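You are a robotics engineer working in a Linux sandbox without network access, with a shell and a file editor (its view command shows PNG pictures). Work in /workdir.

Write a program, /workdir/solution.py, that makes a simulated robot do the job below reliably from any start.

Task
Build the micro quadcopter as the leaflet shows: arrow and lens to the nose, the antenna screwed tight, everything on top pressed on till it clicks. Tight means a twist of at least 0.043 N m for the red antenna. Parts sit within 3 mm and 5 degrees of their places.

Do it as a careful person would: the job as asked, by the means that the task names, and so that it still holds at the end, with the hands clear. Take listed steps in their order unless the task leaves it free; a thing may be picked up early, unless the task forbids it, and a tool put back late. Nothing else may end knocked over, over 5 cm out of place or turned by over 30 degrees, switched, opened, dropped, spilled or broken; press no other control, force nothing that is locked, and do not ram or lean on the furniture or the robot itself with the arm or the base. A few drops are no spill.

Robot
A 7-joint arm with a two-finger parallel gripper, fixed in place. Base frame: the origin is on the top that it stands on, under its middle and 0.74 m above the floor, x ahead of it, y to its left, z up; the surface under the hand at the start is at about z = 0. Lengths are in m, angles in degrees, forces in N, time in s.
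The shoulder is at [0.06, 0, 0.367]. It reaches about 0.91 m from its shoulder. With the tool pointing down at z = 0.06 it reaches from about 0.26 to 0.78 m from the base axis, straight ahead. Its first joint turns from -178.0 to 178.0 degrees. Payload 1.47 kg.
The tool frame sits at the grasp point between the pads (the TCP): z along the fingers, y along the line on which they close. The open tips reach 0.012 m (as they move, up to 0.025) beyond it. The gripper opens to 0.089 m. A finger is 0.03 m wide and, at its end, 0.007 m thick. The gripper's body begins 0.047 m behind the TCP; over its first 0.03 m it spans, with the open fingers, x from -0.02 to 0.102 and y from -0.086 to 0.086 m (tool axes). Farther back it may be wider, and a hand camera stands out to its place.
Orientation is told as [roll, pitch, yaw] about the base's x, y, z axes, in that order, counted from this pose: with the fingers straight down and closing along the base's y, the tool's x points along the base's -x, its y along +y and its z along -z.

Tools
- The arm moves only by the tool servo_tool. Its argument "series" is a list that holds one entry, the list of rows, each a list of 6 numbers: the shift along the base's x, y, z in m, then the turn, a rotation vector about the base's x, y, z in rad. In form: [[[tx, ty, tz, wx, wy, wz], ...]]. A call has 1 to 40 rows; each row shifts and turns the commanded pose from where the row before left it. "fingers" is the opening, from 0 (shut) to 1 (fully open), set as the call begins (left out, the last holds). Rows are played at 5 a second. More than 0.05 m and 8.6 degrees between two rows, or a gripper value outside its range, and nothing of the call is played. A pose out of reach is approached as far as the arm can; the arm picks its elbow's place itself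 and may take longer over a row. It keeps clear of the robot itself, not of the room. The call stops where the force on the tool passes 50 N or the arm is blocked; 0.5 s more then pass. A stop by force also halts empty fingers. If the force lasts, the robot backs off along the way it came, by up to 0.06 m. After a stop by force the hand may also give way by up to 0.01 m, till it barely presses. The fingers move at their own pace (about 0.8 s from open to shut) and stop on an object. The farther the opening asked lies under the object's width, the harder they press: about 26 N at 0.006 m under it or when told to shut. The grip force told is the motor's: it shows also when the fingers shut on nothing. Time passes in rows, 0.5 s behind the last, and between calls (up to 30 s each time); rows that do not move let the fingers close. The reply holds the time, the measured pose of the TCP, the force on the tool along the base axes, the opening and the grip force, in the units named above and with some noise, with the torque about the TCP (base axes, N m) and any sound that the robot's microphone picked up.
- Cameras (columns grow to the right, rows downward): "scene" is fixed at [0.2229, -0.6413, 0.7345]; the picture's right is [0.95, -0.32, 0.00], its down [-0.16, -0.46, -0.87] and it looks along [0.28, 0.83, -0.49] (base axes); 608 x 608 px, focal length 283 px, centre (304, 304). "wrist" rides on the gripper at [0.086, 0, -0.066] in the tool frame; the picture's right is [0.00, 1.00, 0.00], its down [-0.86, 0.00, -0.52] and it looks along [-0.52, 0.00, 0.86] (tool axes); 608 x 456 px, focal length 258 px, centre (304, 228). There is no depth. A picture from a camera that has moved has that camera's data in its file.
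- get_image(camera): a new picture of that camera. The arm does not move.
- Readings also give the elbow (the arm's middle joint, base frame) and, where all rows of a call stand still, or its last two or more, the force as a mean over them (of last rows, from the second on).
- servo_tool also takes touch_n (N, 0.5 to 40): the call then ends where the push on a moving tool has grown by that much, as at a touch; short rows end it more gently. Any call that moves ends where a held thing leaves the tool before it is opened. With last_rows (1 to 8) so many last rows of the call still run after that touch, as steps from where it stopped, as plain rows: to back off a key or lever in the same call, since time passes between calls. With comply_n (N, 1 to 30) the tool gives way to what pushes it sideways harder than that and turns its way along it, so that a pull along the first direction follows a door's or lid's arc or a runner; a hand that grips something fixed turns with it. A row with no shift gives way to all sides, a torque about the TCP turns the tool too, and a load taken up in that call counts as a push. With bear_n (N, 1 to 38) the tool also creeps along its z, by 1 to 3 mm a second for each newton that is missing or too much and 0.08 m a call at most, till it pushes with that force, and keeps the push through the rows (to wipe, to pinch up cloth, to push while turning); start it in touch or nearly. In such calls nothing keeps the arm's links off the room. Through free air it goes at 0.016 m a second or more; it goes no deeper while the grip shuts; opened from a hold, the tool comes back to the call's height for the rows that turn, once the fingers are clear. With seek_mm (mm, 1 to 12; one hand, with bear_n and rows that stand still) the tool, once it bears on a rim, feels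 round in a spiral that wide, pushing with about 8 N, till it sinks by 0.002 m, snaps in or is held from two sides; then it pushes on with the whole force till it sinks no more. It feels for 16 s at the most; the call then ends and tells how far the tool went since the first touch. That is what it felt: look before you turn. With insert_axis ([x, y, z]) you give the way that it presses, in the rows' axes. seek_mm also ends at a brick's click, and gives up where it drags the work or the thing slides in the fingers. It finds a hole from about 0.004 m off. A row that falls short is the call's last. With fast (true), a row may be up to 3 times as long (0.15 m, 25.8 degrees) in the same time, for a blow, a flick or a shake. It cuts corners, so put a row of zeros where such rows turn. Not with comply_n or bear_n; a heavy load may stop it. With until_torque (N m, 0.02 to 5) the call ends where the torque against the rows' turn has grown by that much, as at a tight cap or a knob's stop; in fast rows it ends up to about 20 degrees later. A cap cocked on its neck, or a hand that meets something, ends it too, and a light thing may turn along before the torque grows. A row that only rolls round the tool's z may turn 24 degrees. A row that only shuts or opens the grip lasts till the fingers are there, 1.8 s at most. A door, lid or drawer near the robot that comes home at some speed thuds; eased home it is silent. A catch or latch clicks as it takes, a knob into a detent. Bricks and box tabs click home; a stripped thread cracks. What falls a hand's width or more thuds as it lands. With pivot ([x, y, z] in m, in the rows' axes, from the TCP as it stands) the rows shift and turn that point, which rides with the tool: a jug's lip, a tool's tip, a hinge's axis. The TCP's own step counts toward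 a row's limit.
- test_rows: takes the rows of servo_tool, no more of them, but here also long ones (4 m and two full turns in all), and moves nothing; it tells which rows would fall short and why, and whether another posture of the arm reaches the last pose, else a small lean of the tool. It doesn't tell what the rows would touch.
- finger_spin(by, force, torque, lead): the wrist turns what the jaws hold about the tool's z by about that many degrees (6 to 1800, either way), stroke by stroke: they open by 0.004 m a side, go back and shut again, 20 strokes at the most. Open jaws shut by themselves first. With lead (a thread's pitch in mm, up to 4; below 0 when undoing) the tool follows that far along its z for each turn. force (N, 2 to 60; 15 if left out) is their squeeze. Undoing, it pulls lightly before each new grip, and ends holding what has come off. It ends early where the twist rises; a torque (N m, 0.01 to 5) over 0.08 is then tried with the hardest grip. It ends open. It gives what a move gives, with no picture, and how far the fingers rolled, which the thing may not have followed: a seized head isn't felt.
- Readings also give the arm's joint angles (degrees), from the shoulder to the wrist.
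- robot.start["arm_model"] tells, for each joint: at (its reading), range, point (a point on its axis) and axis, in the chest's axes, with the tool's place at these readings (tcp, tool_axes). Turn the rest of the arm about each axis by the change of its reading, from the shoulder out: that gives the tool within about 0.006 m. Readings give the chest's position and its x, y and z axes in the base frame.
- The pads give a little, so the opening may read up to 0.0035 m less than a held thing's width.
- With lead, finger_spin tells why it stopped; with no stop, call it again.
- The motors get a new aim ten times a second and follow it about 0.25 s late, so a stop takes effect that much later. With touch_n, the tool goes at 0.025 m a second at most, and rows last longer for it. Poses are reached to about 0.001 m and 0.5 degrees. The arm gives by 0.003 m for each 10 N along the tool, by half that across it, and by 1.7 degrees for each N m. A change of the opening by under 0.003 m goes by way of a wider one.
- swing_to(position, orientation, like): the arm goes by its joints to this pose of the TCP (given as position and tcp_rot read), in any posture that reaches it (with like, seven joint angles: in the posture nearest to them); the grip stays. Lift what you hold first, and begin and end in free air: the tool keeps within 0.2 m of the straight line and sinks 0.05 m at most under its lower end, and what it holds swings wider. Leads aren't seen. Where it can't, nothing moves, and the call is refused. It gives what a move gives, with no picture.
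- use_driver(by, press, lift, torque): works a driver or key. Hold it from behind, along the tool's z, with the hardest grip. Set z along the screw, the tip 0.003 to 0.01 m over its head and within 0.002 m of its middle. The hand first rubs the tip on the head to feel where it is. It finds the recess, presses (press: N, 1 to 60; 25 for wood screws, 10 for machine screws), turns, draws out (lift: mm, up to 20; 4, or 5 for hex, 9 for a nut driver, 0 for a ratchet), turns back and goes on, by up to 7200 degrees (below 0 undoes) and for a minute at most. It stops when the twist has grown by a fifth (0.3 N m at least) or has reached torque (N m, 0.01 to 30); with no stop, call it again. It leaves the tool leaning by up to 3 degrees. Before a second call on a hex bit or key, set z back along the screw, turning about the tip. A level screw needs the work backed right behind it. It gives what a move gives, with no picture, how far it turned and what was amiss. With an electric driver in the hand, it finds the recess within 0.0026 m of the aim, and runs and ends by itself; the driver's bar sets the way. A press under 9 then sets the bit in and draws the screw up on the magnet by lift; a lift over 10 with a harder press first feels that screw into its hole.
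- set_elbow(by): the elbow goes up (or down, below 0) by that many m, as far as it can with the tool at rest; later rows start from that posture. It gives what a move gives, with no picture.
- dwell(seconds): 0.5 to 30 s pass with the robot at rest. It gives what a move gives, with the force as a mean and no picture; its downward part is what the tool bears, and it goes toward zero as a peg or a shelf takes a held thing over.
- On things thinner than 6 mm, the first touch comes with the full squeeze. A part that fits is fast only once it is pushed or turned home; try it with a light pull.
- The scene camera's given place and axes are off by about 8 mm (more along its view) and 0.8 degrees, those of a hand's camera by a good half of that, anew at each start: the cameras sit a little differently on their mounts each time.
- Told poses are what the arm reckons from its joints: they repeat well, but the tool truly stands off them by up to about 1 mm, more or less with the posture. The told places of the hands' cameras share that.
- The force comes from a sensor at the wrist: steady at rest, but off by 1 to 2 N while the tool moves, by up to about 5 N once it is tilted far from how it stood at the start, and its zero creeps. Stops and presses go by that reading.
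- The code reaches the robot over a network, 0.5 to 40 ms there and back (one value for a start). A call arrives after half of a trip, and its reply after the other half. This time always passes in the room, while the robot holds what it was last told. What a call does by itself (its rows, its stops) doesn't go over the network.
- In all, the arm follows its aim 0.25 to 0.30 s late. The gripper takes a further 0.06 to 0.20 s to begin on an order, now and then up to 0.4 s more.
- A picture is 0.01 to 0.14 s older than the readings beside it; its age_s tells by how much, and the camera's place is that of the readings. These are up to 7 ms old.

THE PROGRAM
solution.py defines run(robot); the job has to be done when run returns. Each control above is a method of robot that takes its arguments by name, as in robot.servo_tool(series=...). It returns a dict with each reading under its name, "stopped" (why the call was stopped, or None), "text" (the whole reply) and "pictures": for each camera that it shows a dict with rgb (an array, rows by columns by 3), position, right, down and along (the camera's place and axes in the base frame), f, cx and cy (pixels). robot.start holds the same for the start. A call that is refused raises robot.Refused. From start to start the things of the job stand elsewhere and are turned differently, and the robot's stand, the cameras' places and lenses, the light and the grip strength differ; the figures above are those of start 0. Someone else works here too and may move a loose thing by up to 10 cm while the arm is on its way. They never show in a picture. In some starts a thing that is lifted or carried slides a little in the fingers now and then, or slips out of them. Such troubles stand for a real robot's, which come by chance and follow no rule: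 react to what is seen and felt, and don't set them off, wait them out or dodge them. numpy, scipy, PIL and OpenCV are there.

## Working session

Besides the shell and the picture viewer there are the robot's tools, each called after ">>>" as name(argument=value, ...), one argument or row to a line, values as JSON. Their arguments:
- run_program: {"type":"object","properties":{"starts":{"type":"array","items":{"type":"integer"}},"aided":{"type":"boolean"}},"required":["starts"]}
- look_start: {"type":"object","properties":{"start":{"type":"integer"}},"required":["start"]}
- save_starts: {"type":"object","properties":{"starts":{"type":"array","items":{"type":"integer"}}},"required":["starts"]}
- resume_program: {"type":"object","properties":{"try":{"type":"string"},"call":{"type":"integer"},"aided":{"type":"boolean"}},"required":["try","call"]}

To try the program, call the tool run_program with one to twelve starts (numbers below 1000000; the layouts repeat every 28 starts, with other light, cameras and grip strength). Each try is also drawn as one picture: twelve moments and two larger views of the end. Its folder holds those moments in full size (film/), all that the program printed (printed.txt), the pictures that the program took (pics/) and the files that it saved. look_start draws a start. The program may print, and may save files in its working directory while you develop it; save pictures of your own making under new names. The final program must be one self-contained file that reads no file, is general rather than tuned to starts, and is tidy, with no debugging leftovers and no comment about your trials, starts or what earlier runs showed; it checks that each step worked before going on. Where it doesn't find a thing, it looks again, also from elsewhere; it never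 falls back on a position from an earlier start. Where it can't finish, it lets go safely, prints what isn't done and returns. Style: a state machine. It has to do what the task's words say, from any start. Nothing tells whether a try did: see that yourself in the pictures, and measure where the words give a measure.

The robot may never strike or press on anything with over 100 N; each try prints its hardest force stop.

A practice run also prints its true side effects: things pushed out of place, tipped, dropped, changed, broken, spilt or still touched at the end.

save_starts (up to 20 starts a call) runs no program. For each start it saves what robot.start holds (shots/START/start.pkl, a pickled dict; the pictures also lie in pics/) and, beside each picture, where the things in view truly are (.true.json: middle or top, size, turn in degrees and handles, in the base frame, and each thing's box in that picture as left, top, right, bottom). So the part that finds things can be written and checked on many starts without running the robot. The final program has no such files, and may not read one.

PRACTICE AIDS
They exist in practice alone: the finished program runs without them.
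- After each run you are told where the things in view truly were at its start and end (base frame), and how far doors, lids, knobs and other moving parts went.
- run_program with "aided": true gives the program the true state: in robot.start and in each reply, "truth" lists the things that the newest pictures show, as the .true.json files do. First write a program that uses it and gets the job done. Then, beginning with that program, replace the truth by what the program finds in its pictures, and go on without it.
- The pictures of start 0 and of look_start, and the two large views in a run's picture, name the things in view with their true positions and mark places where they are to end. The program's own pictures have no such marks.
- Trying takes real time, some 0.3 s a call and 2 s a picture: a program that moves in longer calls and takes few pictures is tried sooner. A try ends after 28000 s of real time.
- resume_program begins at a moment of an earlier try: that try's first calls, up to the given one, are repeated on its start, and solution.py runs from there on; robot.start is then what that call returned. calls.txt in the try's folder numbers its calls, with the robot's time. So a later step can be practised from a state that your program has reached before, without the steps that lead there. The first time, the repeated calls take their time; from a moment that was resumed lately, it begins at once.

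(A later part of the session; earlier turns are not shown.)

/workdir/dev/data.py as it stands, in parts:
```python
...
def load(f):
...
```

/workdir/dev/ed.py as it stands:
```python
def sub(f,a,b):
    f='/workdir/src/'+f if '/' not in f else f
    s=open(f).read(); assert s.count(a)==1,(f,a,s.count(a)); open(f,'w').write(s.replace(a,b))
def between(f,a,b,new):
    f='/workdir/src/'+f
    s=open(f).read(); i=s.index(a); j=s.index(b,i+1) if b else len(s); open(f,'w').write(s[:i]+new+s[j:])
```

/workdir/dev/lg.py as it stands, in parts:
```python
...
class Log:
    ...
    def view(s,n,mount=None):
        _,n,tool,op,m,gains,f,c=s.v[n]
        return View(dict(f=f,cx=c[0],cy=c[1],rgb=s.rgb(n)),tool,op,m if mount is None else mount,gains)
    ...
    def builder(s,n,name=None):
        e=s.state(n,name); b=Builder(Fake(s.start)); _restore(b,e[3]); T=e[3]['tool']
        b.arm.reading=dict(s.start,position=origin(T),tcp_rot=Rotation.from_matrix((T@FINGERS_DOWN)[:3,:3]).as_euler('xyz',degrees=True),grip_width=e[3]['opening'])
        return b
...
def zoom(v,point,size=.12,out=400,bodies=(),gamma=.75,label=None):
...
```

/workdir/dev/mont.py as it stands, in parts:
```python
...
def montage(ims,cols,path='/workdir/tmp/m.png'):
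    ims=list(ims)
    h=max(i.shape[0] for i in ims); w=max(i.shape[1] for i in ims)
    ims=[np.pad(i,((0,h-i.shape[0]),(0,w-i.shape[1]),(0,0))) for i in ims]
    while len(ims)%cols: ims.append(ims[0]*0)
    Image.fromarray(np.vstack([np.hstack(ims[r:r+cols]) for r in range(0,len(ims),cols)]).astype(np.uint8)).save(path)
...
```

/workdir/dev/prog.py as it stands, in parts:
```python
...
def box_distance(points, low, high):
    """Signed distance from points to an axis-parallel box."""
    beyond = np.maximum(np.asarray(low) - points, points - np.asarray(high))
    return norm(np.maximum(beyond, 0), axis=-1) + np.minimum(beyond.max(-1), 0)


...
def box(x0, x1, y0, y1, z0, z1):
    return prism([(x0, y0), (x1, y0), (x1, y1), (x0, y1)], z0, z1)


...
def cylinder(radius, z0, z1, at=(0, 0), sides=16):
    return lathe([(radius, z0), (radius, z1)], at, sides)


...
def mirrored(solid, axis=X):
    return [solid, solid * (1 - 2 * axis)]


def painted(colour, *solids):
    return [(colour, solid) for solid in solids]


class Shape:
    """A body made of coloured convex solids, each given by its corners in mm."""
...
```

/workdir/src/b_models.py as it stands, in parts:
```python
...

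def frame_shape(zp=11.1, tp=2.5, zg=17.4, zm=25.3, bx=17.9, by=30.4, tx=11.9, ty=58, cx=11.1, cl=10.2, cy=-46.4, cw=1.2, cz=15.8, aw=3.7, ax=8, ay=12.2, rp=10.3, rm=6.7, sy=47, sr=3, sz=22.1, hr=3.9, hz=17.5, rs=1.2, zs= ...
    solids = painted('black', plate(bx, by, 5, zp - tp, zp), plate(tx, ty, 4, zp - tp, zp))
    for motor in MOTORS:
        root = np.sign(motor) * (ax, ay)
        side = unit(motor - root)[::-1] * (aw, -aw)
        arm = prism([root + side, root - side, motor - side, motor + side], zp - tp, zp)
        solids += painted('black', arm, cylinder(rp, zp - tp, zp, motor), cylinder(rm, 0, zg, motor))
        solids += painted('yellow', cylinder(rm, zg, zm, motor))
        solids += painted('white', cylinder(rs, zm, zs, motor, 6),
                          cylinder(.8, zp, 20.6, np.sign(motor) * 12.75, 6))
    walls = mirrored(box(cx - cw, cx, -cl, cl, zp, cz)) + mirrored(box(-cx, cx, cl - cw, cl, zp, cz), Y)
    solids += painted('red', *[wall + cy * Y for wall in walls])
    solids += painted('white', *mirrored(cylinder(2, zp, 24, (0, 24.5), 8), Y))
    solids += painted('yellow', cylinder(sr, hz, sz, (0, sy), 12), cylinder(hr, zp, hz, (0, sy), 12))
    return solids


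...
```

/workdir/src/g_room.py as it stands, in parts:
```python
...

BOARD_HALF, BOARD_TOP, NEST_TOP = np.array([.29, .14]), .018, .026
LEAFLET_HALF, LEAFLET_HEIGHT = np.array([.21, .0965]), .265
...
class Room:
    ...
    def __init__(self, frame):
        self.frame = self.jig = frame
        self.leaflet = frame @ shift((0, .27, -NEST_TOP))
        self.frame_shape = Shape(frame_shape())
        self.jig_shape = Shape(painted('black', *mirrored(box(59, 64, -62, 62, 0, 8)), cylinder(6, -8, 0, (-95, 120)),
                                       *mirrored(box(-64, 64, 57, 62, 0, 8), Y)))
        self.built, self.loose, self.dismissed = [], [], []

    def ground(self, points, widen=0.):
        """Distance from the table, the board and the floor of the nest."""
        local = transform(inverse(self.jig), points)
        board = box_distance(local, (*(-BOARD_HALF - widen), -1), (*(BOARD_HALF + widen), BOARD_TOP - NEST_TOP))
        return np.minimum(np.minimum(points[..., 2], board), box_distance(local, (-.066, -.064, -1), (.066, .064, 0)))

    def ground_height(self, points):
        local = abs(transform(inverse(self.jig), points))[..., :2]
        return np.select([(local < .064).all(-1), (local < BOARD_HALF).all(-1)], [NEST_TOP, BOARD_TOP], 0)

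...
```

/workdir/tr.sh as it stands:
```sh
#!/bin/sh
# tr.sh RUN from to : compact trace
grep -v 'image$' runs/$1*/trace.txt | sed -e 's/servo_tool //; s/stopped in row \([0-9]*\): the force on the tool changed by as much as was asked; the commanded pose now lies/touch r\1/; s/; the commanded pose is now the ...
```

View /workdir/tmp/m.png

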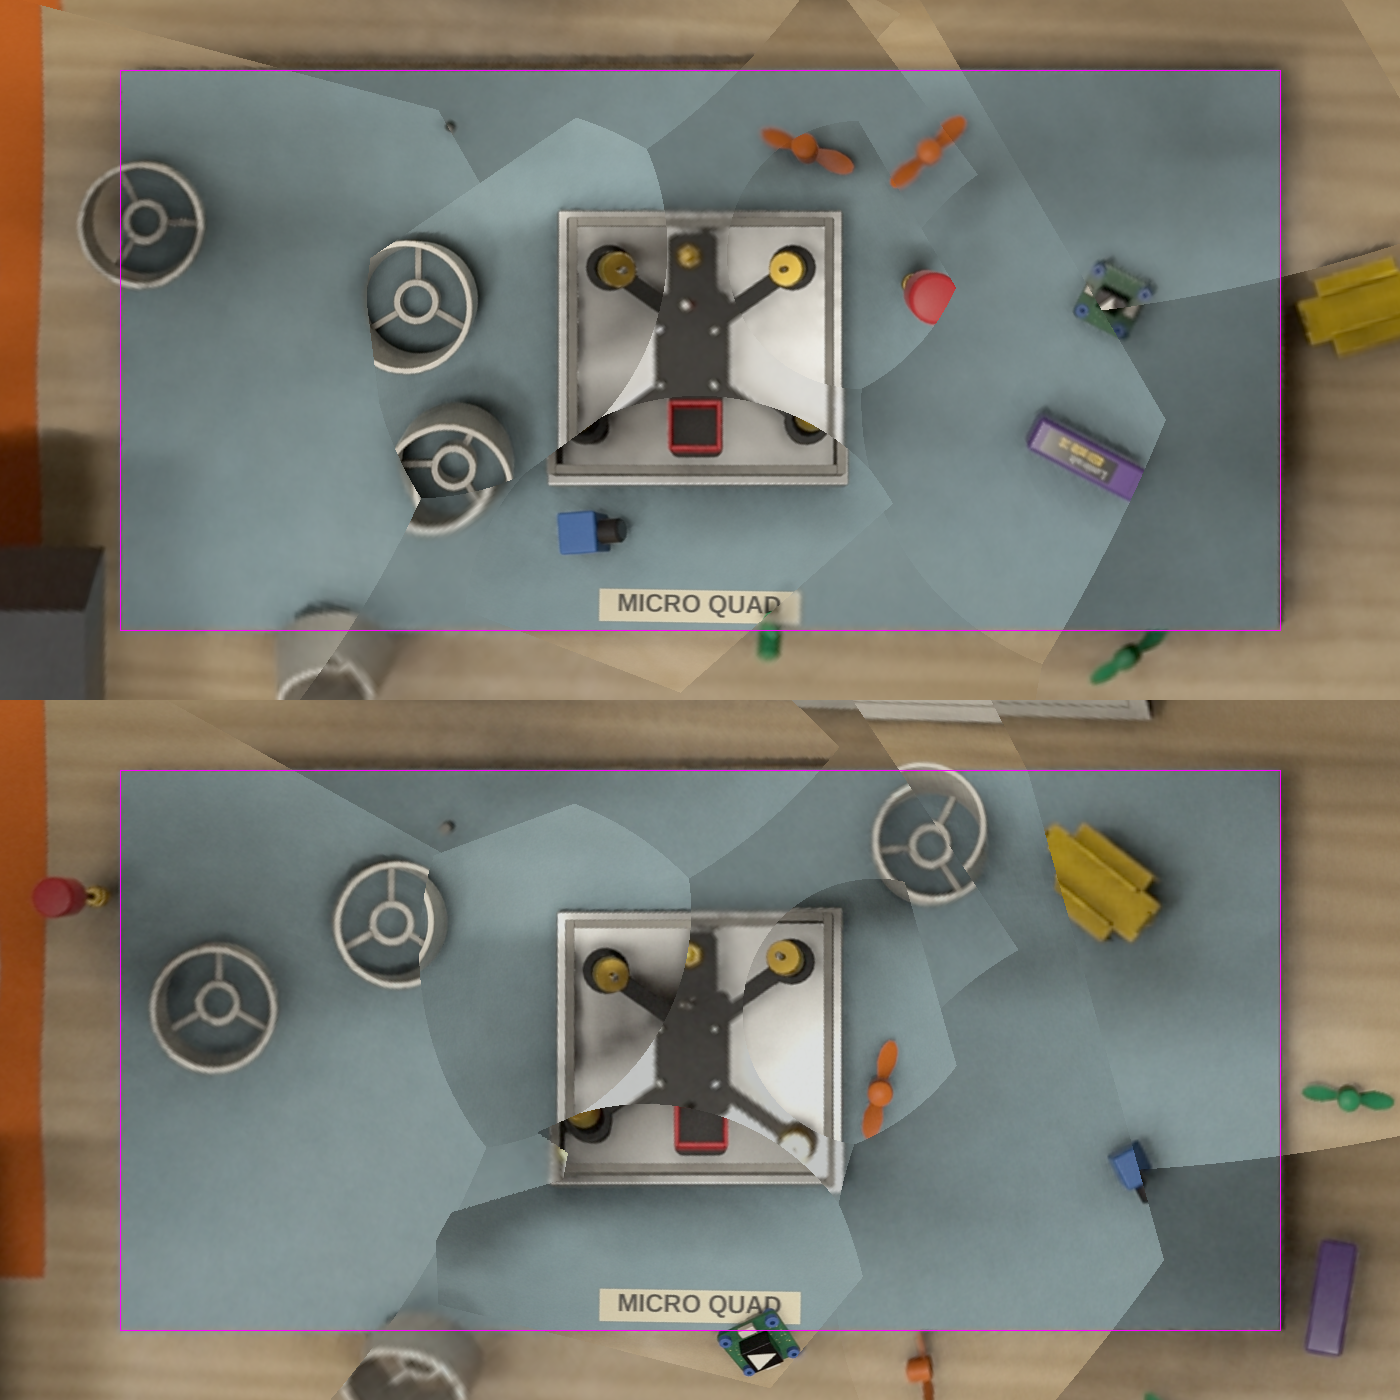

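```bash
cd /workdir && python - <<'EOF'
import sys; sys.path.insert(0,'dev')
from ed import *
sub('g_room.py',"BOARD_HALF, BOARD_TOP, NEST_TOP = np.array([.29, .14]), .018, .026","BOARD_HALF, BOARD_TOP = np.array([.29, .14]), .018\nNEST_HALF, NEST_TOP = np.array([.072, .069]), .026")
sub('g_room.py',"""        self.jig_shape = Shape(painted('black', *mirrored(box(59, 64, -62, 62, 0, 8)), cylinder(6, -8, 0, (-95, 120)),
                                       *mirrored(box(-64, 64, 57, 62, 0, 8), Y)))
""","""        self.jig_shape = Shape(jig_shape())
""")
sub('g_room.py',"""        board = box_distance(local, (*(-BOARD_HALF - widen), -1), (*(BOARD_HALF + widen), BOARD_TOP - NEST_TOP))
        return np.minimum(np.minimum(points[..., 2], board), box_distance(local, (-.066, -.064, -1), (.066, .064, 0)))
""","""        slabs = [box_distance(local, (*(-half - widen), -1), (*(half + widen), top - NEST_TOP))
                 for half, top in ((BOARD_HALF, BOARD_TOP), (NEST_HALF, NEST_TOP))]
        return np.minimum.reduce([points[..., 2], *slabs])
""")
sub('g_room.py',"(local < .064).all(-1)","(local < NEST_HALF).all(-1)")
sub('b_models.py',"def frame_shape(","""def jig_shape():
    \"\"\"The rim of the frame's nest, and the pin on the board.\"\"\"
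    return painted('black', *mirrored(box(63.5, 68, -65, 65, 0, 8)), *mirrored(box(-68, 68, 60.5, 65, 0, 8), Y),
                   cylinder(4, -8, 0, (-123, 112)))


def frame_shape(""")
EOF
./tr.sh 015_start8 159 389 150 | grep -v '^     ' | grep -E '==|grip_for|!!|confirm|STOP' | cut -c1-130 | head -90
```

```text
== check #159 t=239.4 tries=0 built=2 cover (463.4,-67.1,37.9) tilt 0.3 yaw -45.0 score 0.62
== choose #160 t=239.4 tries=0 built=3 
== inspect #160 t=239.4 tries=0 built=3 battery (439.3,-222.6,37.3) tilt 180.0 yaw -137.2 score 0.60
== grip #169 t=254.0 tries=0 built=3 battery (439.3,-222.4,37.3) tilt 180.0 yaw -137.4 score 0.62
  grip_for 0.2s direct=False w=57.2 open=73.2 lean=60 slant=120 heading=74 at=[ 9.2 -0.  -5.8]
  confirm True (439.3,-222.5,37.3) tilt 180.0 yaw -137.6
== set_down #178 t=265.7 tries=0 built=3 battery (439.3,-222.5,37.3) tilt 180.0 yaw -137.6 score 0.62
== inspect #187 t=278.1 tries=1 built=3 battery (571.0,-198.7,35.9) tilt 110.2 yaw 156.8 score 0.62
== grip #196 t=291.6 tries=1 built=3 battery (557.2,-192.2,26.3) tilt 90.0 yaw -168.0 score 0.66
  grip_for 0.1s direct=False w=57.2 open=73.2 lean=20 slant=70 heading=-3 at=[18.2  0.  17.6]
  confirm True (557.1,-192.2,26.3) tilt 90.0 yaw -86.1
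== set_down #205 t=303.8 tries=1 built=3 battery (557.1,-192.2,26.3) tilt 90.0 yaw -86.1 score 0.66
== inspect #212 t=313.4 tries=2 built=3 battery (558.7,-192.7,20.2) tilt 25.4 yaw 160.5 score 0.66
== grip #239 t=329.7 tries=2 built=3 battery (558.7,-192.5,18.0) tilt 0.0 yaw 160.3 score 0.63
  grip_for 0.1s direct=True w=16.6 open=32.6 lean=0 slant=0 heading=-89 at=[-0.  0. 33.]
  !! grip: no clear way
== choose #250 t=333.1 tries=3 built=3 battery (558.7,-192.5,18.0) tilt 0.0 yaw 160.3 score 0.63
== inspect #250 t=333.1 tries=3 built=3 battery (558.7,-192.5,18.0) tilt 0.0 yaw 160.3 score 0.63
== grip #268 t=348.6 tries=3 built=3 battery (558.8,-192.5,37.3) tilt 180.0 yaw 160.3 score 0.67
  grip_for 0.1s direct=False w=57.2 open=73.2 lean=10 slant=170 heading=1 at=[-9.  -0.  -5.5]
  confirm True (558.8,-192.4,37.3) tilt 180.0 yaw 160.3
== set_down #277 t=360.6 tries=3 built=3 battery (558.8,-192.4,37.3) tilt 180.0 yaw 160.3 score 0.67
  #282 t=367.5 5 {touch_n: 2} p=[0.5532,-0.1907,0.0447] rot=[-0.4,53.4,159.4] F=[1.1,0.4,0.4] w=0.0581 g=27.2 STOP touch r5 on the
== inspect #284 t=370.1 tries=4 built=3 battery (553.6,-190.9,32.5) tilt 109.6 yaw 159.5 score 0.67
== grip #293 t=384.8 tries=4 built=3 battery (558.5,-192.4,37.3) tilt 180.0 yaw -20.5 score 0.67
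  grip_for 0.1s direct=False w=57.2 open=73.2 lean=10 slant=170 heading=1 at=[ 9.   0.  -5.5]
  confirm True (558.6,-192.5,37.3) tilt 180.0 yaw -20.5
== set_down #302 t=396.7 tries=4 built=3 battery (558.6,-192.5,37.3) tilt 180.0 yaw -20.5 score 0.67
  #307 t=402.8 4 {touch_n: 2} p=[0.5562,-0.1923,0.0475] rot=[0.2,40.8,161.3] F=[1.0,0.0,0.3] w=0.0581 g=28.3 STOP touch r3 on the 
== inspect #309 t=405.6 tries=5 built=3 battery (553.5,-191.7,35.3) tilt 113.7 yaw -19.5 score 0.67
== grip #318 t=419.9 tries=5 built=3 battery (554.9,-192.0,37.3) tilt 180.0 yaw 161.3 score 0.71
  grip_for 0.1s direct=False w=57.2 open=73.2 lean=10 slant=170 heading=2 at=[-9.  -0.  -5.5]
  confirm True (555.0,-191.9,37.3) tilt 180.0 yaw 161.1
== set_down #328 t=433.1 tries=5 built=3 battery (555.0,-191.9,37.3) tilt 180.0 yaw 161.1 score 0.71
  #333 t=439.7 4 {touch_n: 2} p=[0.5539,-0.1908,0.0447] rot=[0.0,53.3,160.6] F=[1.2,-0.3,0.5] w=0.0581 g=27.3 STOP touch r4 on the
== inspect #335 t=442.9 tries=6 built=3 battery (553.6,-190.8,32.2) tilt 108.6 yaw 159.0 score 0.71
== grip #344 t=457.6 tries=6 built=3 battery (549.0,-188.8,26.3) tilt 90.0 yaw -179.5 score 0.64
  grip_for 0.2s direct=False w=57.2 open=73.2 lean=20 slant=70 heading=2 at=[18.2  0.  17.6]
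  confirm True (548.9,-188.8,26.3) tilt 90.0 yaw -46.4
== set_down #353 t=469.7 tries=6 built=3 battery (548.9,-188.8,26.3) tilt 90.0 yaw -46.4 score 0.64
  #358 t=476.6 4 {touch_n: 2} p=[0.5509,-0.1897,0.0448] rot=[0.2,44.4,160.6] F=[1.3,-0.1,-0.1] w=0.0581 g=27.6 STOP touch r4 on th
== inspect #360 t=479.0 tries=7 built=3 battery (558.4,-192.5,20.3) tilt 25.6 yaw 160.8 score 0.64
== grip #369 t=493.6 tries=7 built=3 battery (558.4,-192.4,18.0) tilt 0.0 yaw 160.5 score 0.64
  grip_for 0.1s direct=True w=16.6 open=32.6 lean=0 slant=0 heading=-88 at=[-0.  0. 33.]
  confirm True (558.5,-192.3,18.0) tilt 0.0 yaw 160.4
== seat #379 t=508.2 tries=7 built=3 battery (558.5,-192.3,18.0) tilt 0.0 yaw 160.4 score 0.64
  #384 t=517.5 11 {touch_n: 10} p=[0.4638,-0.0661,0.0893] rot=[0.1,0.0,-134.8] F=[-0.7,-0.4,0.5] w=0.0167 g=27.9 STOP touch r9 on 
  #387 t=520.7 9 {touch_n: 10} p=[0.4639,-0.0665,0.0894] rot=[0.1,-0.1,-134.9] F=[-0.5,-0.5,0.0] w=0.0167 g=28.5 STOP touch r7 on 
== check #389 t=523.3 tries=7 built=3 battery (463.6,-67.0,57.0) tilt 0.1 yaw -45.0 score 0.64
```

```bash
cd /workdir && ./tr.sh 015_start8 205 268 250 | grep -v '^     ' | cut -c1-220 | head -70; cat > tmp/a1.py <<'EOF'
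import sys; sys.path.insert(0,'/workdir/dev')
from lg import *
L=Log('015_start8'); ims=[]
for n in L.v:
    if 160<n<380:
        b=L.builder(n); v=L.view(n)
        it=[i for i in b.room.loose if i.kind.name=='battery'][0]
        if b.hold is None and v.opening>.08: ims.append(zoom(v,it.centre,.09,200,label=str(n)))
montage(ims,7)
EOF
python tmp/a1.py
```

```text
== set_down #205 t=303.8 tries=1 built=3 battery (557.1,-192.2,26.3) tilt 90.0 yaw -86.1 score 0.66
  #207 t=307.3 13 p=[0.5508,-0.1902,0.0694] rot=[0.2,44.7,160.2] F=[0.7,0.1,-0.2] w=0.0581 g=27.8
  hold moved 0.25 turned 0.5 score 0.60 part (558.8,-193.2,45.4) tilt 25.4 yaw 160.5
  #209 t=309.2 6 {touch_n: 3} p=[0.5502,-0.1902,0.0477] rot=[0.3,44.7,160.2] F=[1.2,0.5,-0.2] w=0.0581 g=27.4
  #210 t=310.6 4 {touch_n: 2} p=[0.5507,-0.1897,0.0442] rot=[0.2,44.7,160.2] F=[1.1,0.0,-0.5] w=0.0581 g=27.7
  #211 t=311.8 1 {fingers: 0.801} p=[0.5507,-0.1896,0.0442] rot=[0.2,44.7,160.4] F=[1.4,0.4,0.2] w=0.0707 g=0.1
  #212 t=313.4 5 p=[0.5496,-0.1902,0.0842] rot=[0.2,44.7,160.4] F=[0.8,0.0,0.3] w=0.0707 g=0.1
== inspect #212 t=313.4 tries=2 built=3 battery (558.7,-192.7,20.2) tilt 25.4 yaw 160.5 score 0.66
  #214 t=316.5 11 {fingers: 1.0} p=[0.5701,-0.1958,0.1203] rot=[0.2,0.1,165.2] F=[-0.1,-0.1,0.0] w=0.0888 g=0.0
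  #216 test_rows row 12,13,14,15,16 (row 12: joint 7 at its end (1 is at the shoulder); short by 0.002 m and 6.0 degrees; another posture of the arm reaches the last pose)
  #217 test_rows row 12,13,14,15,16 (row 12: joint 7 at its end (1 is at the shoulder); short by 0.002 m and 7.0 degrees; another posture of the arm reaches the last pose)
  #218 test_rows row 12,13,14,15,16,17,18 (row 12: joint 7 at its end (1 is at the shoulder); short by 0.004 m and 9.0 degrees; another posture of the arm reaches the last pose)
  #219 test_rows row 11,12,13,14,15,16,17,18 (row 11: joint 7 at its end (1 is at the shoulder); short by 0.002 m and 5.0 degrees; another posture of the arm reaches the last pose)
  #220 test_rows row 12,13,14,15,16,17,18 (row 12: joint 7 at its end (1 is at the shoulder); short by 0.004 m and 5.0 degrees; another posture of the arm reaches the last pose)
  #221 test_rows row 11,12,13,14,15,16,17,18 (row 11: joint 6,7 at its end (1 is at the shoulder); short by 0.002 m and 6.0 degrees; another posture of the arm reaches the last pose)
  #222 test_rows row 12,13,14,15,16,17,18 (row 12: joint 6,7 at its end (1 is at the shoulder); short by 0.007 m and 7.0 degrees; another posture of the arm reaches the last pose)
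  #223 test_rows row 11,12,13,14,15,16,17,18 (row 11: joint 6,7 at its end (1 is at the shoulder); short by 0.005 m and 5.0 degrees; another posture of the arm reaches the last pose)
  #224 test_rows row 11,12,13,14,15,16,17,18 (row 11: joint 6,7 at its end (1 is at the shoulder); short by 0.012 m and 8.0 degrees; another posture of the arm reaches the last pose)
  #226 t=321.2 16 {fingers: 1.0} p=[0.5365,-0.1757,0.1147] rot=[19.7,3.0,-119.5] F=[1.0,0.0,-0.3] w=0.0888 g=0.1
  #228 test_rows row 13,14,15 (row 13: joint 7 at its end (1 is at the shoulder); short by 0.001 m and 6.0 degrees; another posture of the arm reaches the last pose)
  #229 test_rows row 13,14,15 (row 13: joint 7 at its end (1 is at the shoulder); short by 0.001 m and 8.0 degrees; another posture of the arm reaches the last pose)
  #230 test_rows row 13,14,15 (row 13: joint 7 at its end (1 is at the shoulder); short by 0.001 m and 10.0 degrees; another posture of the arm reaches the last pose)
  #231 test_rows row 13,14,15 (row 13: joint 7 at its end (1 is at the shoulder); short by 0.003 m and 13.0 degrees; another posture of the arm reaches the last pose)
  #232 test_rows row 13,14,15 (row 13: joint 7 at its end (1 is at the shoulder); short by 0.006 m and 9.0 degrees; another posture of the arm reaches the last pose)
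  #233 test_rows row 13,14,15 (row 13: joint 7 at its end (1 is at the shoulder); short by 0.003 m and 15.0 degrees; another posture of the arm reaches the last pose)
  #234 test_rows row 13,14,15 (row 13: joint 7 at its end (1 is at the shoulder); short by 0.011 m and 14.0 degrees; another posture of the arm reaches the last pose)
  #235 test_rows row 12,13,14,15 (row 12: joint 6,7 at its end (1 is at the shoulder); short by 0.004 m and 6.0 degrees; another posture of the arm reaches the last pose)
  #236 test_rows row 12,13,14,15 (row 12: joint 6,7 at its end (1 is at the shoulder); short by 0.008 m and 8.0 degrees; another posture of the arm reaches the last pose)
  #238 t=329.7 28 {fingers: 1.0} p=[0.5333,-0.1879,0.1173] rot=[-20.2,7.4,89.7] F=[0.9,-0.2,-0.1] w=0.0888 g=0.0
== grip #239 t=329.7 tries=2 built=3 battery (558.7,-192.5,18.0) tilt 0.0 yaw 160.3 score 0.63
  grip_for 0.1s direct=True w=16.6 open=32.6 lean=0 slant=0 heading=-89 at=[-0.  0. 33.]
  #240 t=331.8 1 {fingers: 0.367} p=[0.5333,-0.1879,0.1171] rot=[-20.1,7.4,89.7] F=[0.8,0.3,0.0] w=0.0324 g=0.0
  #241 test_rows row 3,4,5,6,7,8 (row 3: joint 7 at its end (1 is at the shoulder); short by 0.004 m and 5.0 degrees; another posture of the arm reaches the last pose)
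  #242 test_rows row 1,2,3,4,5,6,7,8,9,10 (row 1: joint 7 at its end (1 is at the shoulder); short by 0.024 m and 2.0 degrees; another posture of the arm reaches the last pose)
  #243 test_rows row 1,2,3,4,5,6,7,8,9,10 (row 1: joint 7 at its end (1 is at the shoulder); short by 0.049 m and 2.0 degrees; another posture of the arm reaches the last pose)
  #244 test_rows row 1,2,3,4,5,6,7,8,9,10 (row 1: joint 7 at its end (1 is at the shoulder); short by 0.079 m and 2.0 degrees; another posture of the arm reaches the last pose)
  #245 test_rows row 1,2,3,4,5,6,7,8,9,10 (row 1: joint 7 at its end (1 is at the shoulder); short by 0.053 m and 2.0 degrees; another posture of the arm reaches the last pose)
  #246 test_rows row 1,2,3,4,5,6,7,8,9,10 (row 1: joint 7 at its end (1 is at the shoulder); short by 0.118 m and 2.0 degrees; another posture of the arm reaches the last pose)
  #247 test_rows row 1,2,3,4,5,6,7,8,9,10 (row 1: joint 7 at its end (1 is at the shoulder); short by 0.112 m and 2.0 degrees; another posture of the arm reaches the last pose)
  #248 test_rows row 1,2,3,4,5,6,7,8,9,10 (row 1: joint 7 at its end (1 is at the shoulder); short by 0.2 m and 1.0 degrees; another posture of the arm reaches the last pose)
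  #249 test_rows row 1,2,3,4,5,6,7,8,9,10 (row 1: joint 7 at its end (1 is at the shoulder); short by 0.246 m and 1.0 degrees; another posture of the arm reaches the last pose)
  #250 t=333.1 2 {touch_n: 5} p=[0.5333,-0.1879,0.1171] rot=[-20.1,7.4,89.7] F=[1.0,0.2,0.2] w=0.0324 g=0.1
  !! grip: no clear way
== choose #250 t=333.1 tries=3 built=3 battery (558.7,-192.5,18.0) tilt 0.0 yaw 160.3 score 0.63
== inspect #250 t=333.1 tries=3 built=3 battery (558.7,-192.5,18.0) tilt 0.0 yaw 160.3 score 0.63
  #252 t=336.4 13 {fingers: 1.0} p=[0.5629,-0.1974,0.1189] rot=[-0.9,0.3,133.2] F=[-0.1,-0.1,-0.5] w=0.0888 g=0.0
  #255 t=341.0 19 {fingers: 1.0} p=[0.5347,-0.1748,0.1143] rot=[18.3,7.8,-133.7] F=[0.1,0.0,-0.1] w=0.0888 g=0.1
  #257 test_rows row 24,25,26 (row 24: joint 7 at its end (1 is at the shoulder); short by 0.0 m and 5.0 degrees; another posture of the arm reaches the last pose)
  #258 test_rows row 24,25,26 (row 24: joint 7 at its end (1 is at the shoulder); short by 0.002 m and 5.0 degrees; another posture of the arm reaches the last pose)
  #259 test_rows row 23,24,25,26,27,28 (row 23: joint 7 at its end (1 is at the shoulder); short by 0.0 m and 4.0 degrees; another posture of the arm reaches the last pose)
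  #260 test_rows row 23,24,25,26,27,28 (row 23: joint 7 at its end (1 is at the shoulder); short by 0.001 m and 6.0 degrees; another posture of the arm reaches the last pose)
  #261 test_rows row 23,24,25,26,27,28 (row 23: joint 7 at its end (1 is at the shoulder); short by 0.002 m and 3.0 degrees; another posture of the arm reaches the last pose)
  #262 test_rows row 22,23,24,25,26,27,28 (row 22: joint 7 at its end (1 is at the shoulder); short by 0.002 m and 3.0 degrees; another posture of the arm reaches the last pose)
  #263 test_rows row 23,24,25,26,27,28 (row 23: joint 7 at its end (1 is at the shoulder); short by 0.007 m and 8.0 degrees; another posture of the arm reaches the last pose)
  #264 test_rows row 22,23,24,25,26,27,28 (row 22: joint 6,7 at its end (1 is at the shoulder); short by 0.005 m and 6.0 degrees; another posture of the arm reaches the last pose)
  #265 test_rows row 22,23,24,25,26,27,28 (row 22: joint 6,7 at its end (1 is at the shoulder); short by 0.008 m and 9.0 degrees; another posture of the arm reaches the last pose)
  #267 t=348.6 28 {fingers: 1.0} p=[0.5111,-0.1815,0.1037] rot=[-33.1,11.9,86.5] F=[1.1,-0.4,0.4] w=0.0888 g=0.0
== grip #268 t=348.6 tries=3 built=3 battery (558.8,-192.5,37.3) tilt 180.0 yaw 160.3 score 0.67
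  grip_for 0.1s direct=False w=57.2 open=73.2 lean=10 slant=170 heading=1 at=[-9.  -0.  -5.5]
```

View /workdir/tmp/m.png

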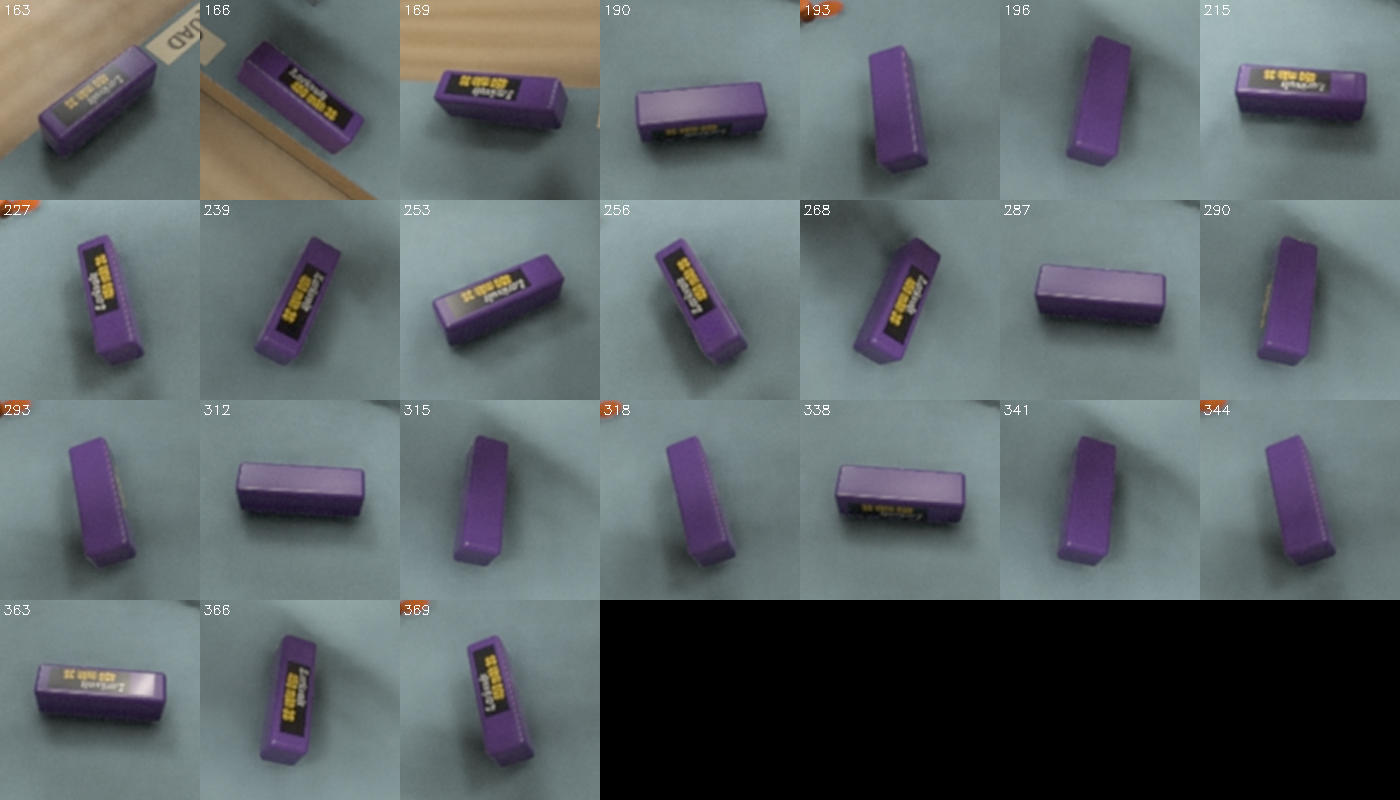

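```bash
cd /workdir && ls runs/015_start8; sed -n '195,240p' runs/015_start8/calls.txt | cut -c1-200 | head -20; ls runs/015_start8/pics | head -5; cat runs/015_start8/pics/$(ls runs/015_start8/pics | grep json | tail -1); python - <<'EOF'
import pickle
s=pickle.load(open('shots/8/start.pkl','rb')); print(s['arm_model'])
EOF
grep -n 'test_rows' runs/015_start*/trace.txt | cut -d: -f1 | uniq -c;  ./tr.sh 015_start21 300 400 250 | grep -v '^     ' | cut -c1-220 | tail -75 | head -60
```

```text
calls.txt
film
film.png
log.pkl
pics
printed.txt
solution.py
trace.txt
195 291.6 s servo_tool
196 291.6 s get_image
197 293.4 s servo_tool
198 293.5 s test_rows
199 298.2 s servo_tool
200 298.3 s get_image
201 298.4 s test_rows
202 300.6 s servo_tool
203 302.4 s servo_tool
204 303.8 s servo_tool
205 303.8 s get_image
206 303.9 s test_rows
207 307.3 s servo_tool
208 307.4 s get_image
209 309.2 s servo_tool
210 310.6 s servo_tool
211 311.8 s servo_tool
212 313.4 s servo_tool
213 313.4 s test_rows
214 316.5 s servo_tool
000_scene.json
000_scene.png
000_wrist.json
000_wrist.png
003_wrist.json
{"position": [0.5905, -0.133, 0.1862], "right": [-0.6975, -0.7166, 0.0004], "down": [-0.6196, 0.6034, 0.5021], "along": [-0.36, 0.3499, -0.8649], "f": 257.6, "cx": 304.0, "cy": 228.0, "age_s": 0.033}{'at': [-50.19, -30.81, 5.58, 140.6, 3.03, 70.11, 133.54], 'range': [[-175.0, 175.0], [-116.0, 118.0], [-175.0, 175.0], [-3.0, 181.0], [-175.0, 175.0], [-95.0, 178.0], [-175.0, 175.0]], 'point': [[0.06, 0.0, 0.0], [0.06, 0.0, 0.0], [-0.0361, 0.1153, 0.2517], [-0.0034, 0.0841, 0.2784], [0.2397, -0.1655, 0.2347], [0.2397, -0.1655, 0.2347], [0.2921, -0.2206, 0.1377]], 'axis': [[0.0, 0.0, 1.0], [0.7682, 0.6402, 0.0], [-0.3279, 0.3934, 0.8589], [0.711, 0.7014, -0.0498], [0.6482, -0.6813, -0.3402], [0.7244,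 0.6893, -0.0002], [-0.0001, -0.0002, -1.0]], 'slides': [False, False, False, False, False, False, False], 'tcp': [0.2921, -0.2206, -0.0121], 'tool_axes': [[-1.0, -0.0006, 0.0001], [-0.0006, 1.0, -0.0002], [-0.0001, -0.0002, -1.0]]}
    475 runs/015_start21/trace.txt
     27 runs/015_start6/trace.txt
     36 runs/015_start8/trace.txt
  #321 test_rows row 14,15,16 (row 14: joint 1 at its end (1 is at the shoulder); short by 0.023 m and 8.0 degrees; another posture of the arm reaches the last pose)
  #322 test_rows row 15 (row 15: joint 1 at its end (1 is at the shoulder); short by 0.035 m and 0.0 degrees; another posture of the arm reaches the last pose)
  #323 test_rows row 13,14,15,16 (row 13: joint 1 at its end (1 is at the shoulder); short by 0.013 m and 5.0 degrees; another posture of the arm reaches the last pose)
  #324 test_rows row 15 (row 15: joint 1 at its end (1 is at the shoulder); short by 0.108 m and 1.0 degrees; another posture of the arm reaches the last pose)
  #325 test_rows row 13,14,15 (row 13: joint 1 at its end (1 is at the shoulder); short by 0.004 m and 1.0 degrees; another posture of the arm reaches the last pose)
  #326 test_rows row 15 (row 15: joint 1 at its end (1 is at the shoulder); short by 0.048 m and 0.0 degrees; another posture of the arm reaches the last pose)
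  #327 test_rows row 9 (row 9: joint 1 at its end (1 is at the shoulder); short by 0.019 m and 2.0 degrees; another posture of the arm reaches the last pose)
  #328 test_rows row 9 (row 9: joint 1 at its end (1 is at the shoulder); short by 0.023 m and 3.0 degrees; another posture of the arm reaches the last pose)
  #329 test_rows row 9,10,11 (row 9: joint 1 at its end (1 is at the shoulder); short by 0.029 m and 4.0 degrees; another posture of the arm reaches the last pose)
  #330 test_rows row 9,10,11 (row 9: joint 1 at its end (1 is at the shoulder); short by 0.034 m and 4.0 degrees; another posture of the arm reaches the last pose)
  #331 test_rows row 8,9,10 (row 8: joint 1 at its end (1 is at the shoulder); short by 0.004 m and 1.0 degrees; another posture of the arm reaches the last pose)
  #332 test_rows row 8,9,10,11 (row 8: joint 1 at its end (1 is at the shoulder); short by 0.01 m and 1.0 degrees; another posture of the arm reaches the last pose)
  #333 test_rows row 8,9,10 (row 8: joint 1 at its end (1 is at the shoulder); short by 0.015 m and 2.0 degrees; another posture of the arm reaches the last pose)
  #334 test_rows row 8,9,10 (row 8: joint 1 at its end (1 is at the shoulder); short by 0.017 m and 2.0 degrees; another posture of the arm reaches the last pose)
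  #335 test_rows row 9 (row 9: joint 1 at its end (1 is at the shoulder); short by 0.121 m and 0.0 degrees; another posture of the arm reaches the last pose)
  #337 t=544.9 18 {fingers: 1.0} p=[0.5184,0.4139,0.2341] rot=[-0.2,-0.1,-74.9] F=[-0.1,0.2,0.1] w=0.0889 g=0.2
  #340 t=549.2 18 {fingers: 1.0} p=[0.6926,0.1736,0.2517] rot=[0.2,19.9,-165.0] F=[0.3,-0.1,0.4] w=0.0889 g=0.0
  #342 test_rows row 15,16,17 (row 15: joint 1 at its end (1 is at the shoulder); short by 0.016 m and 5.0 degrees; another posture of the arm reaches the last pose)
  #343 test_rows row 14,15,16,17 (row 14: joint 1 at its end (1 is at the shoulder); short by 0.005 m and 2.0 degrees; another posture of the arm reaches the last pose)
  #344 test_rows row 16,17,18,19 (row 16: joint 1 at its end (1 is at the shoulder); short by 0.004 m and 1.0 degrees; another posture of the arm reaches the last pose)
  #345 test_rows row 16,17,18,19 (row 16: joint 1 at its end (1 is at the shoulder); short by 0.01 m and 2.0 degrees; another posture of the arm reaches the last pose)
  #346 test_rows row 16,17,18,19 (row 16: joint 1 at its end (1 is at the shoulder); short by 0.01 m and 2.0 degrees; another posture of the arm reaches the last pose)
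  #347 test_rows row 17,18,19 (row 17: joint 1 at its end (1 is at the shoulder); short by 0.016 m and 3.0 degrees; another posture of the arm reaches the last pose)
  #348 test_rows row 18,19 (row 18: joint 1 at its end (1 is at the shoulder); short by 0.013 m and 5.0 degrees; another posture of the arm reaches the last pose)
  #349 test_rows row 17,18,19,20,21 (row 17: joint 1 at its end (1 is at the shoulder); short by 0.004 m and 2.0 degrees; another posture of the arm reaches the last pose)
  #350 test_rows row 17,18,19,20,21 (row 17: joint 1 at its end (1 is at the shoulder); short by 0.01 m and 4.0 degrees; another posture of the arm reaches the last pose)
  #351 test_rows row 16,17,18,19,20,21 (row 16: joint 1 at its end (1 is at the shoulder); short by 0.005 m and 2.0 degrees; another posture of the arm reaches the last pose)
  #352 test_rows row 19,20,21 (row 19: joint 1 at its end (1 is at the shoulder); short by 0.007 m and 2.0 degrees; another posture of the arm reaches the last pose)
  #353 test_rows row 19,20,21 (row 19: joint 1 at its end (1 is at the shoulder); short by 0.013 m and 4.0 degrees; another posture of the arm reaches the last pose)
  #354 test_rows row 19,20,21 (row 19: joint 1 at its end (1 is at the shoulder); short by 0.013 m and 4.0 degrees; another posture of the arm reaches the last pose)
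  #355 test_rows row 20 (row 20: joint 1 at its end (1 is at the shoulder); short by 0.099 m and 0.0 degrees; another posture of the arm reaches the last pose)
  #357 t=555.1 21 {fingers: 1.0} p=[0.6989,0.3681,0.2143] rot=[32.7,13.2,-86.4] F=[0.0,-0.6,0.3] w=0.0889 g=0.0
  discover 2.7s frame (474.3,279.4,26.0) tilt 0.0 yaw 0.3
== choose #358 t=555.1 tries=2 built=8 
== inspect #358 t=555.1 tries=2 built=8 duct (521.2,134.1,16.5) tilt 31.5 yaw -61.0 score 0.63
  #360 t=561.7 16 {fingers: 1.0} p=[0.5227,0.1387,0.1129] rot=[-0.2,-0.1,-134.8] F=[-0.2,-0.2,0.5] w=0.0889 g=0.1
  #363 t=566.4 20 {fingers: 1.0} p=[0.5276,0.1217,0.1127] rot=[-0.1,0.0,104.9] F=[0.3,-0.2,0.6] w=0.0889 g=0.0
  #366 t=573.5 30 {fingers: 1.0} p=[0.4854,0.1267,0.1059] rot=[19.9,0.1,-74.8] F=[-0.1,-0.2,0.1] w=0.0889 g=0.2
== grip #367 t=573.5 tries=2 built=8 duct (521.6,134.0,16.8) tilt 31.5 yaw 51.6 score 0.64
  grip_for 0.4s direct=True w=58.0 open=74.0 lean=31 slant=0 heading=-4 at=[ 0.  -0.  29.2]
  #368 t=575.8 1 {fingers: 0.832} p=[0.4854,0.1264,0.1056] rot=[19.9,0.2,-74.9] F=[0.4,-0.2,0.2] w=0.0738 g=0.1
  #370 t=581.0 23 p=[0.5248,0.0976,0.0755] rot=[-31.1,5.7,-170.8] F=[-0.5,0.6,1.6] w=0.0738 g=0.1
  confirm True (521.5,133.7,16.4) tilt 31.3 yaw 52.0
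  #373 t=583.5 9 {touch_n: 4} p=[0.5204,0.1176,0.0408] rot=[-30.7,6.0,-170.2] F=[0.0,0.1,1.4] w=0.0738 g=0.0
  #374 t=584.3 1 {touch_n: 4} p=[0.5204,0.1176,0.041] rot=[-30.7,6.0,-170.2] F=[0.0,0.5,1.4] w=0.0738 g=0.0
  #375 t=586.0 1 {fingers: 0.0} p=[0.5205,0.1172,0.0422] rot=[-30.7,6.0,-170.2] F=[-0.1,0.0,1.5] w=0.0581 g=27.8
  #376 t=587.4 4 p=[0.5251,0.0982,0.0758] rot=[-30.7,6.0,-170.2] F=[-0.2,0.6,1.2] w=0.0581 g=27.4
  hold moved 0.56 turned 0.7 score 0.65 part (525.8,114.0,49.4) tilt 31.3 yaw 51.4
== seat #377 t=587.4 tries=2 built=8 duct (521.5,133.7,16.4) tilt 31.3 yaw 52.0 score 0.64
  #379 t=594.9 33 p=[0.5249,0.3226,0.1015] rot=[0.2,0.4,15.7] F=[0.3,0.0,0.2] w=0.0581 g=28.2
  hold moved 0.08 turned 0.1 score 0.71 part (524.1,322.7,70.7) tilt 0.2 yaw -120.1
  frame (475.9,279.5,26.0) tilt 0.0 yaw 0.3
  #381 t=596.2 3 {touch_n: 3} p=[0.5269,0.3223,0.0908] rot=[0.1,0.4,15.6] F=[-0.1,-0.4,0.2] w=0.0581 g=27.9
  #382 t=600.6 21 {touch_n: 10} p=[0.5266,0.3222,0.0697] rot=[0.0,0.4,16.1] F=[-0.4,-0.2,0.8] w=0.0581 g=27.6 STOP touch r19 on the rows line,as far along as the tool got HEARD snap
  #383 t=601.9 1 {fingers: 0.731} p=[0.5266,0.3222,0.0697] rot=[0.0,0.4,16.1] F=[0.0,-0.1,0.1] w=0.0648 g=0.1
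  #384 t=603.3 4 p=[0.527,0.3213,0.1098] rot=[0.0,0.4,16.1] F=[0.2,-0.6,0.4] w=0.0648 g=0.0
== check #384 t=603.3 tries=2 built=8 duct (525.8,322.2,38.9) tilt 0.1 yaw -119.7 score 0.64
  on_seat True clicked=True score 0.71 off (-0.2,0.2,2.1) tilt 0.3 yaw 0.5
== choose #385 t=603.3 tries=0 built=9 
== inspect #385 t=603.3 tries=0 built=9 orange propeller (784.9,348.3,0.1) tilt 0.0 yaw -76.6 score 0.86
```

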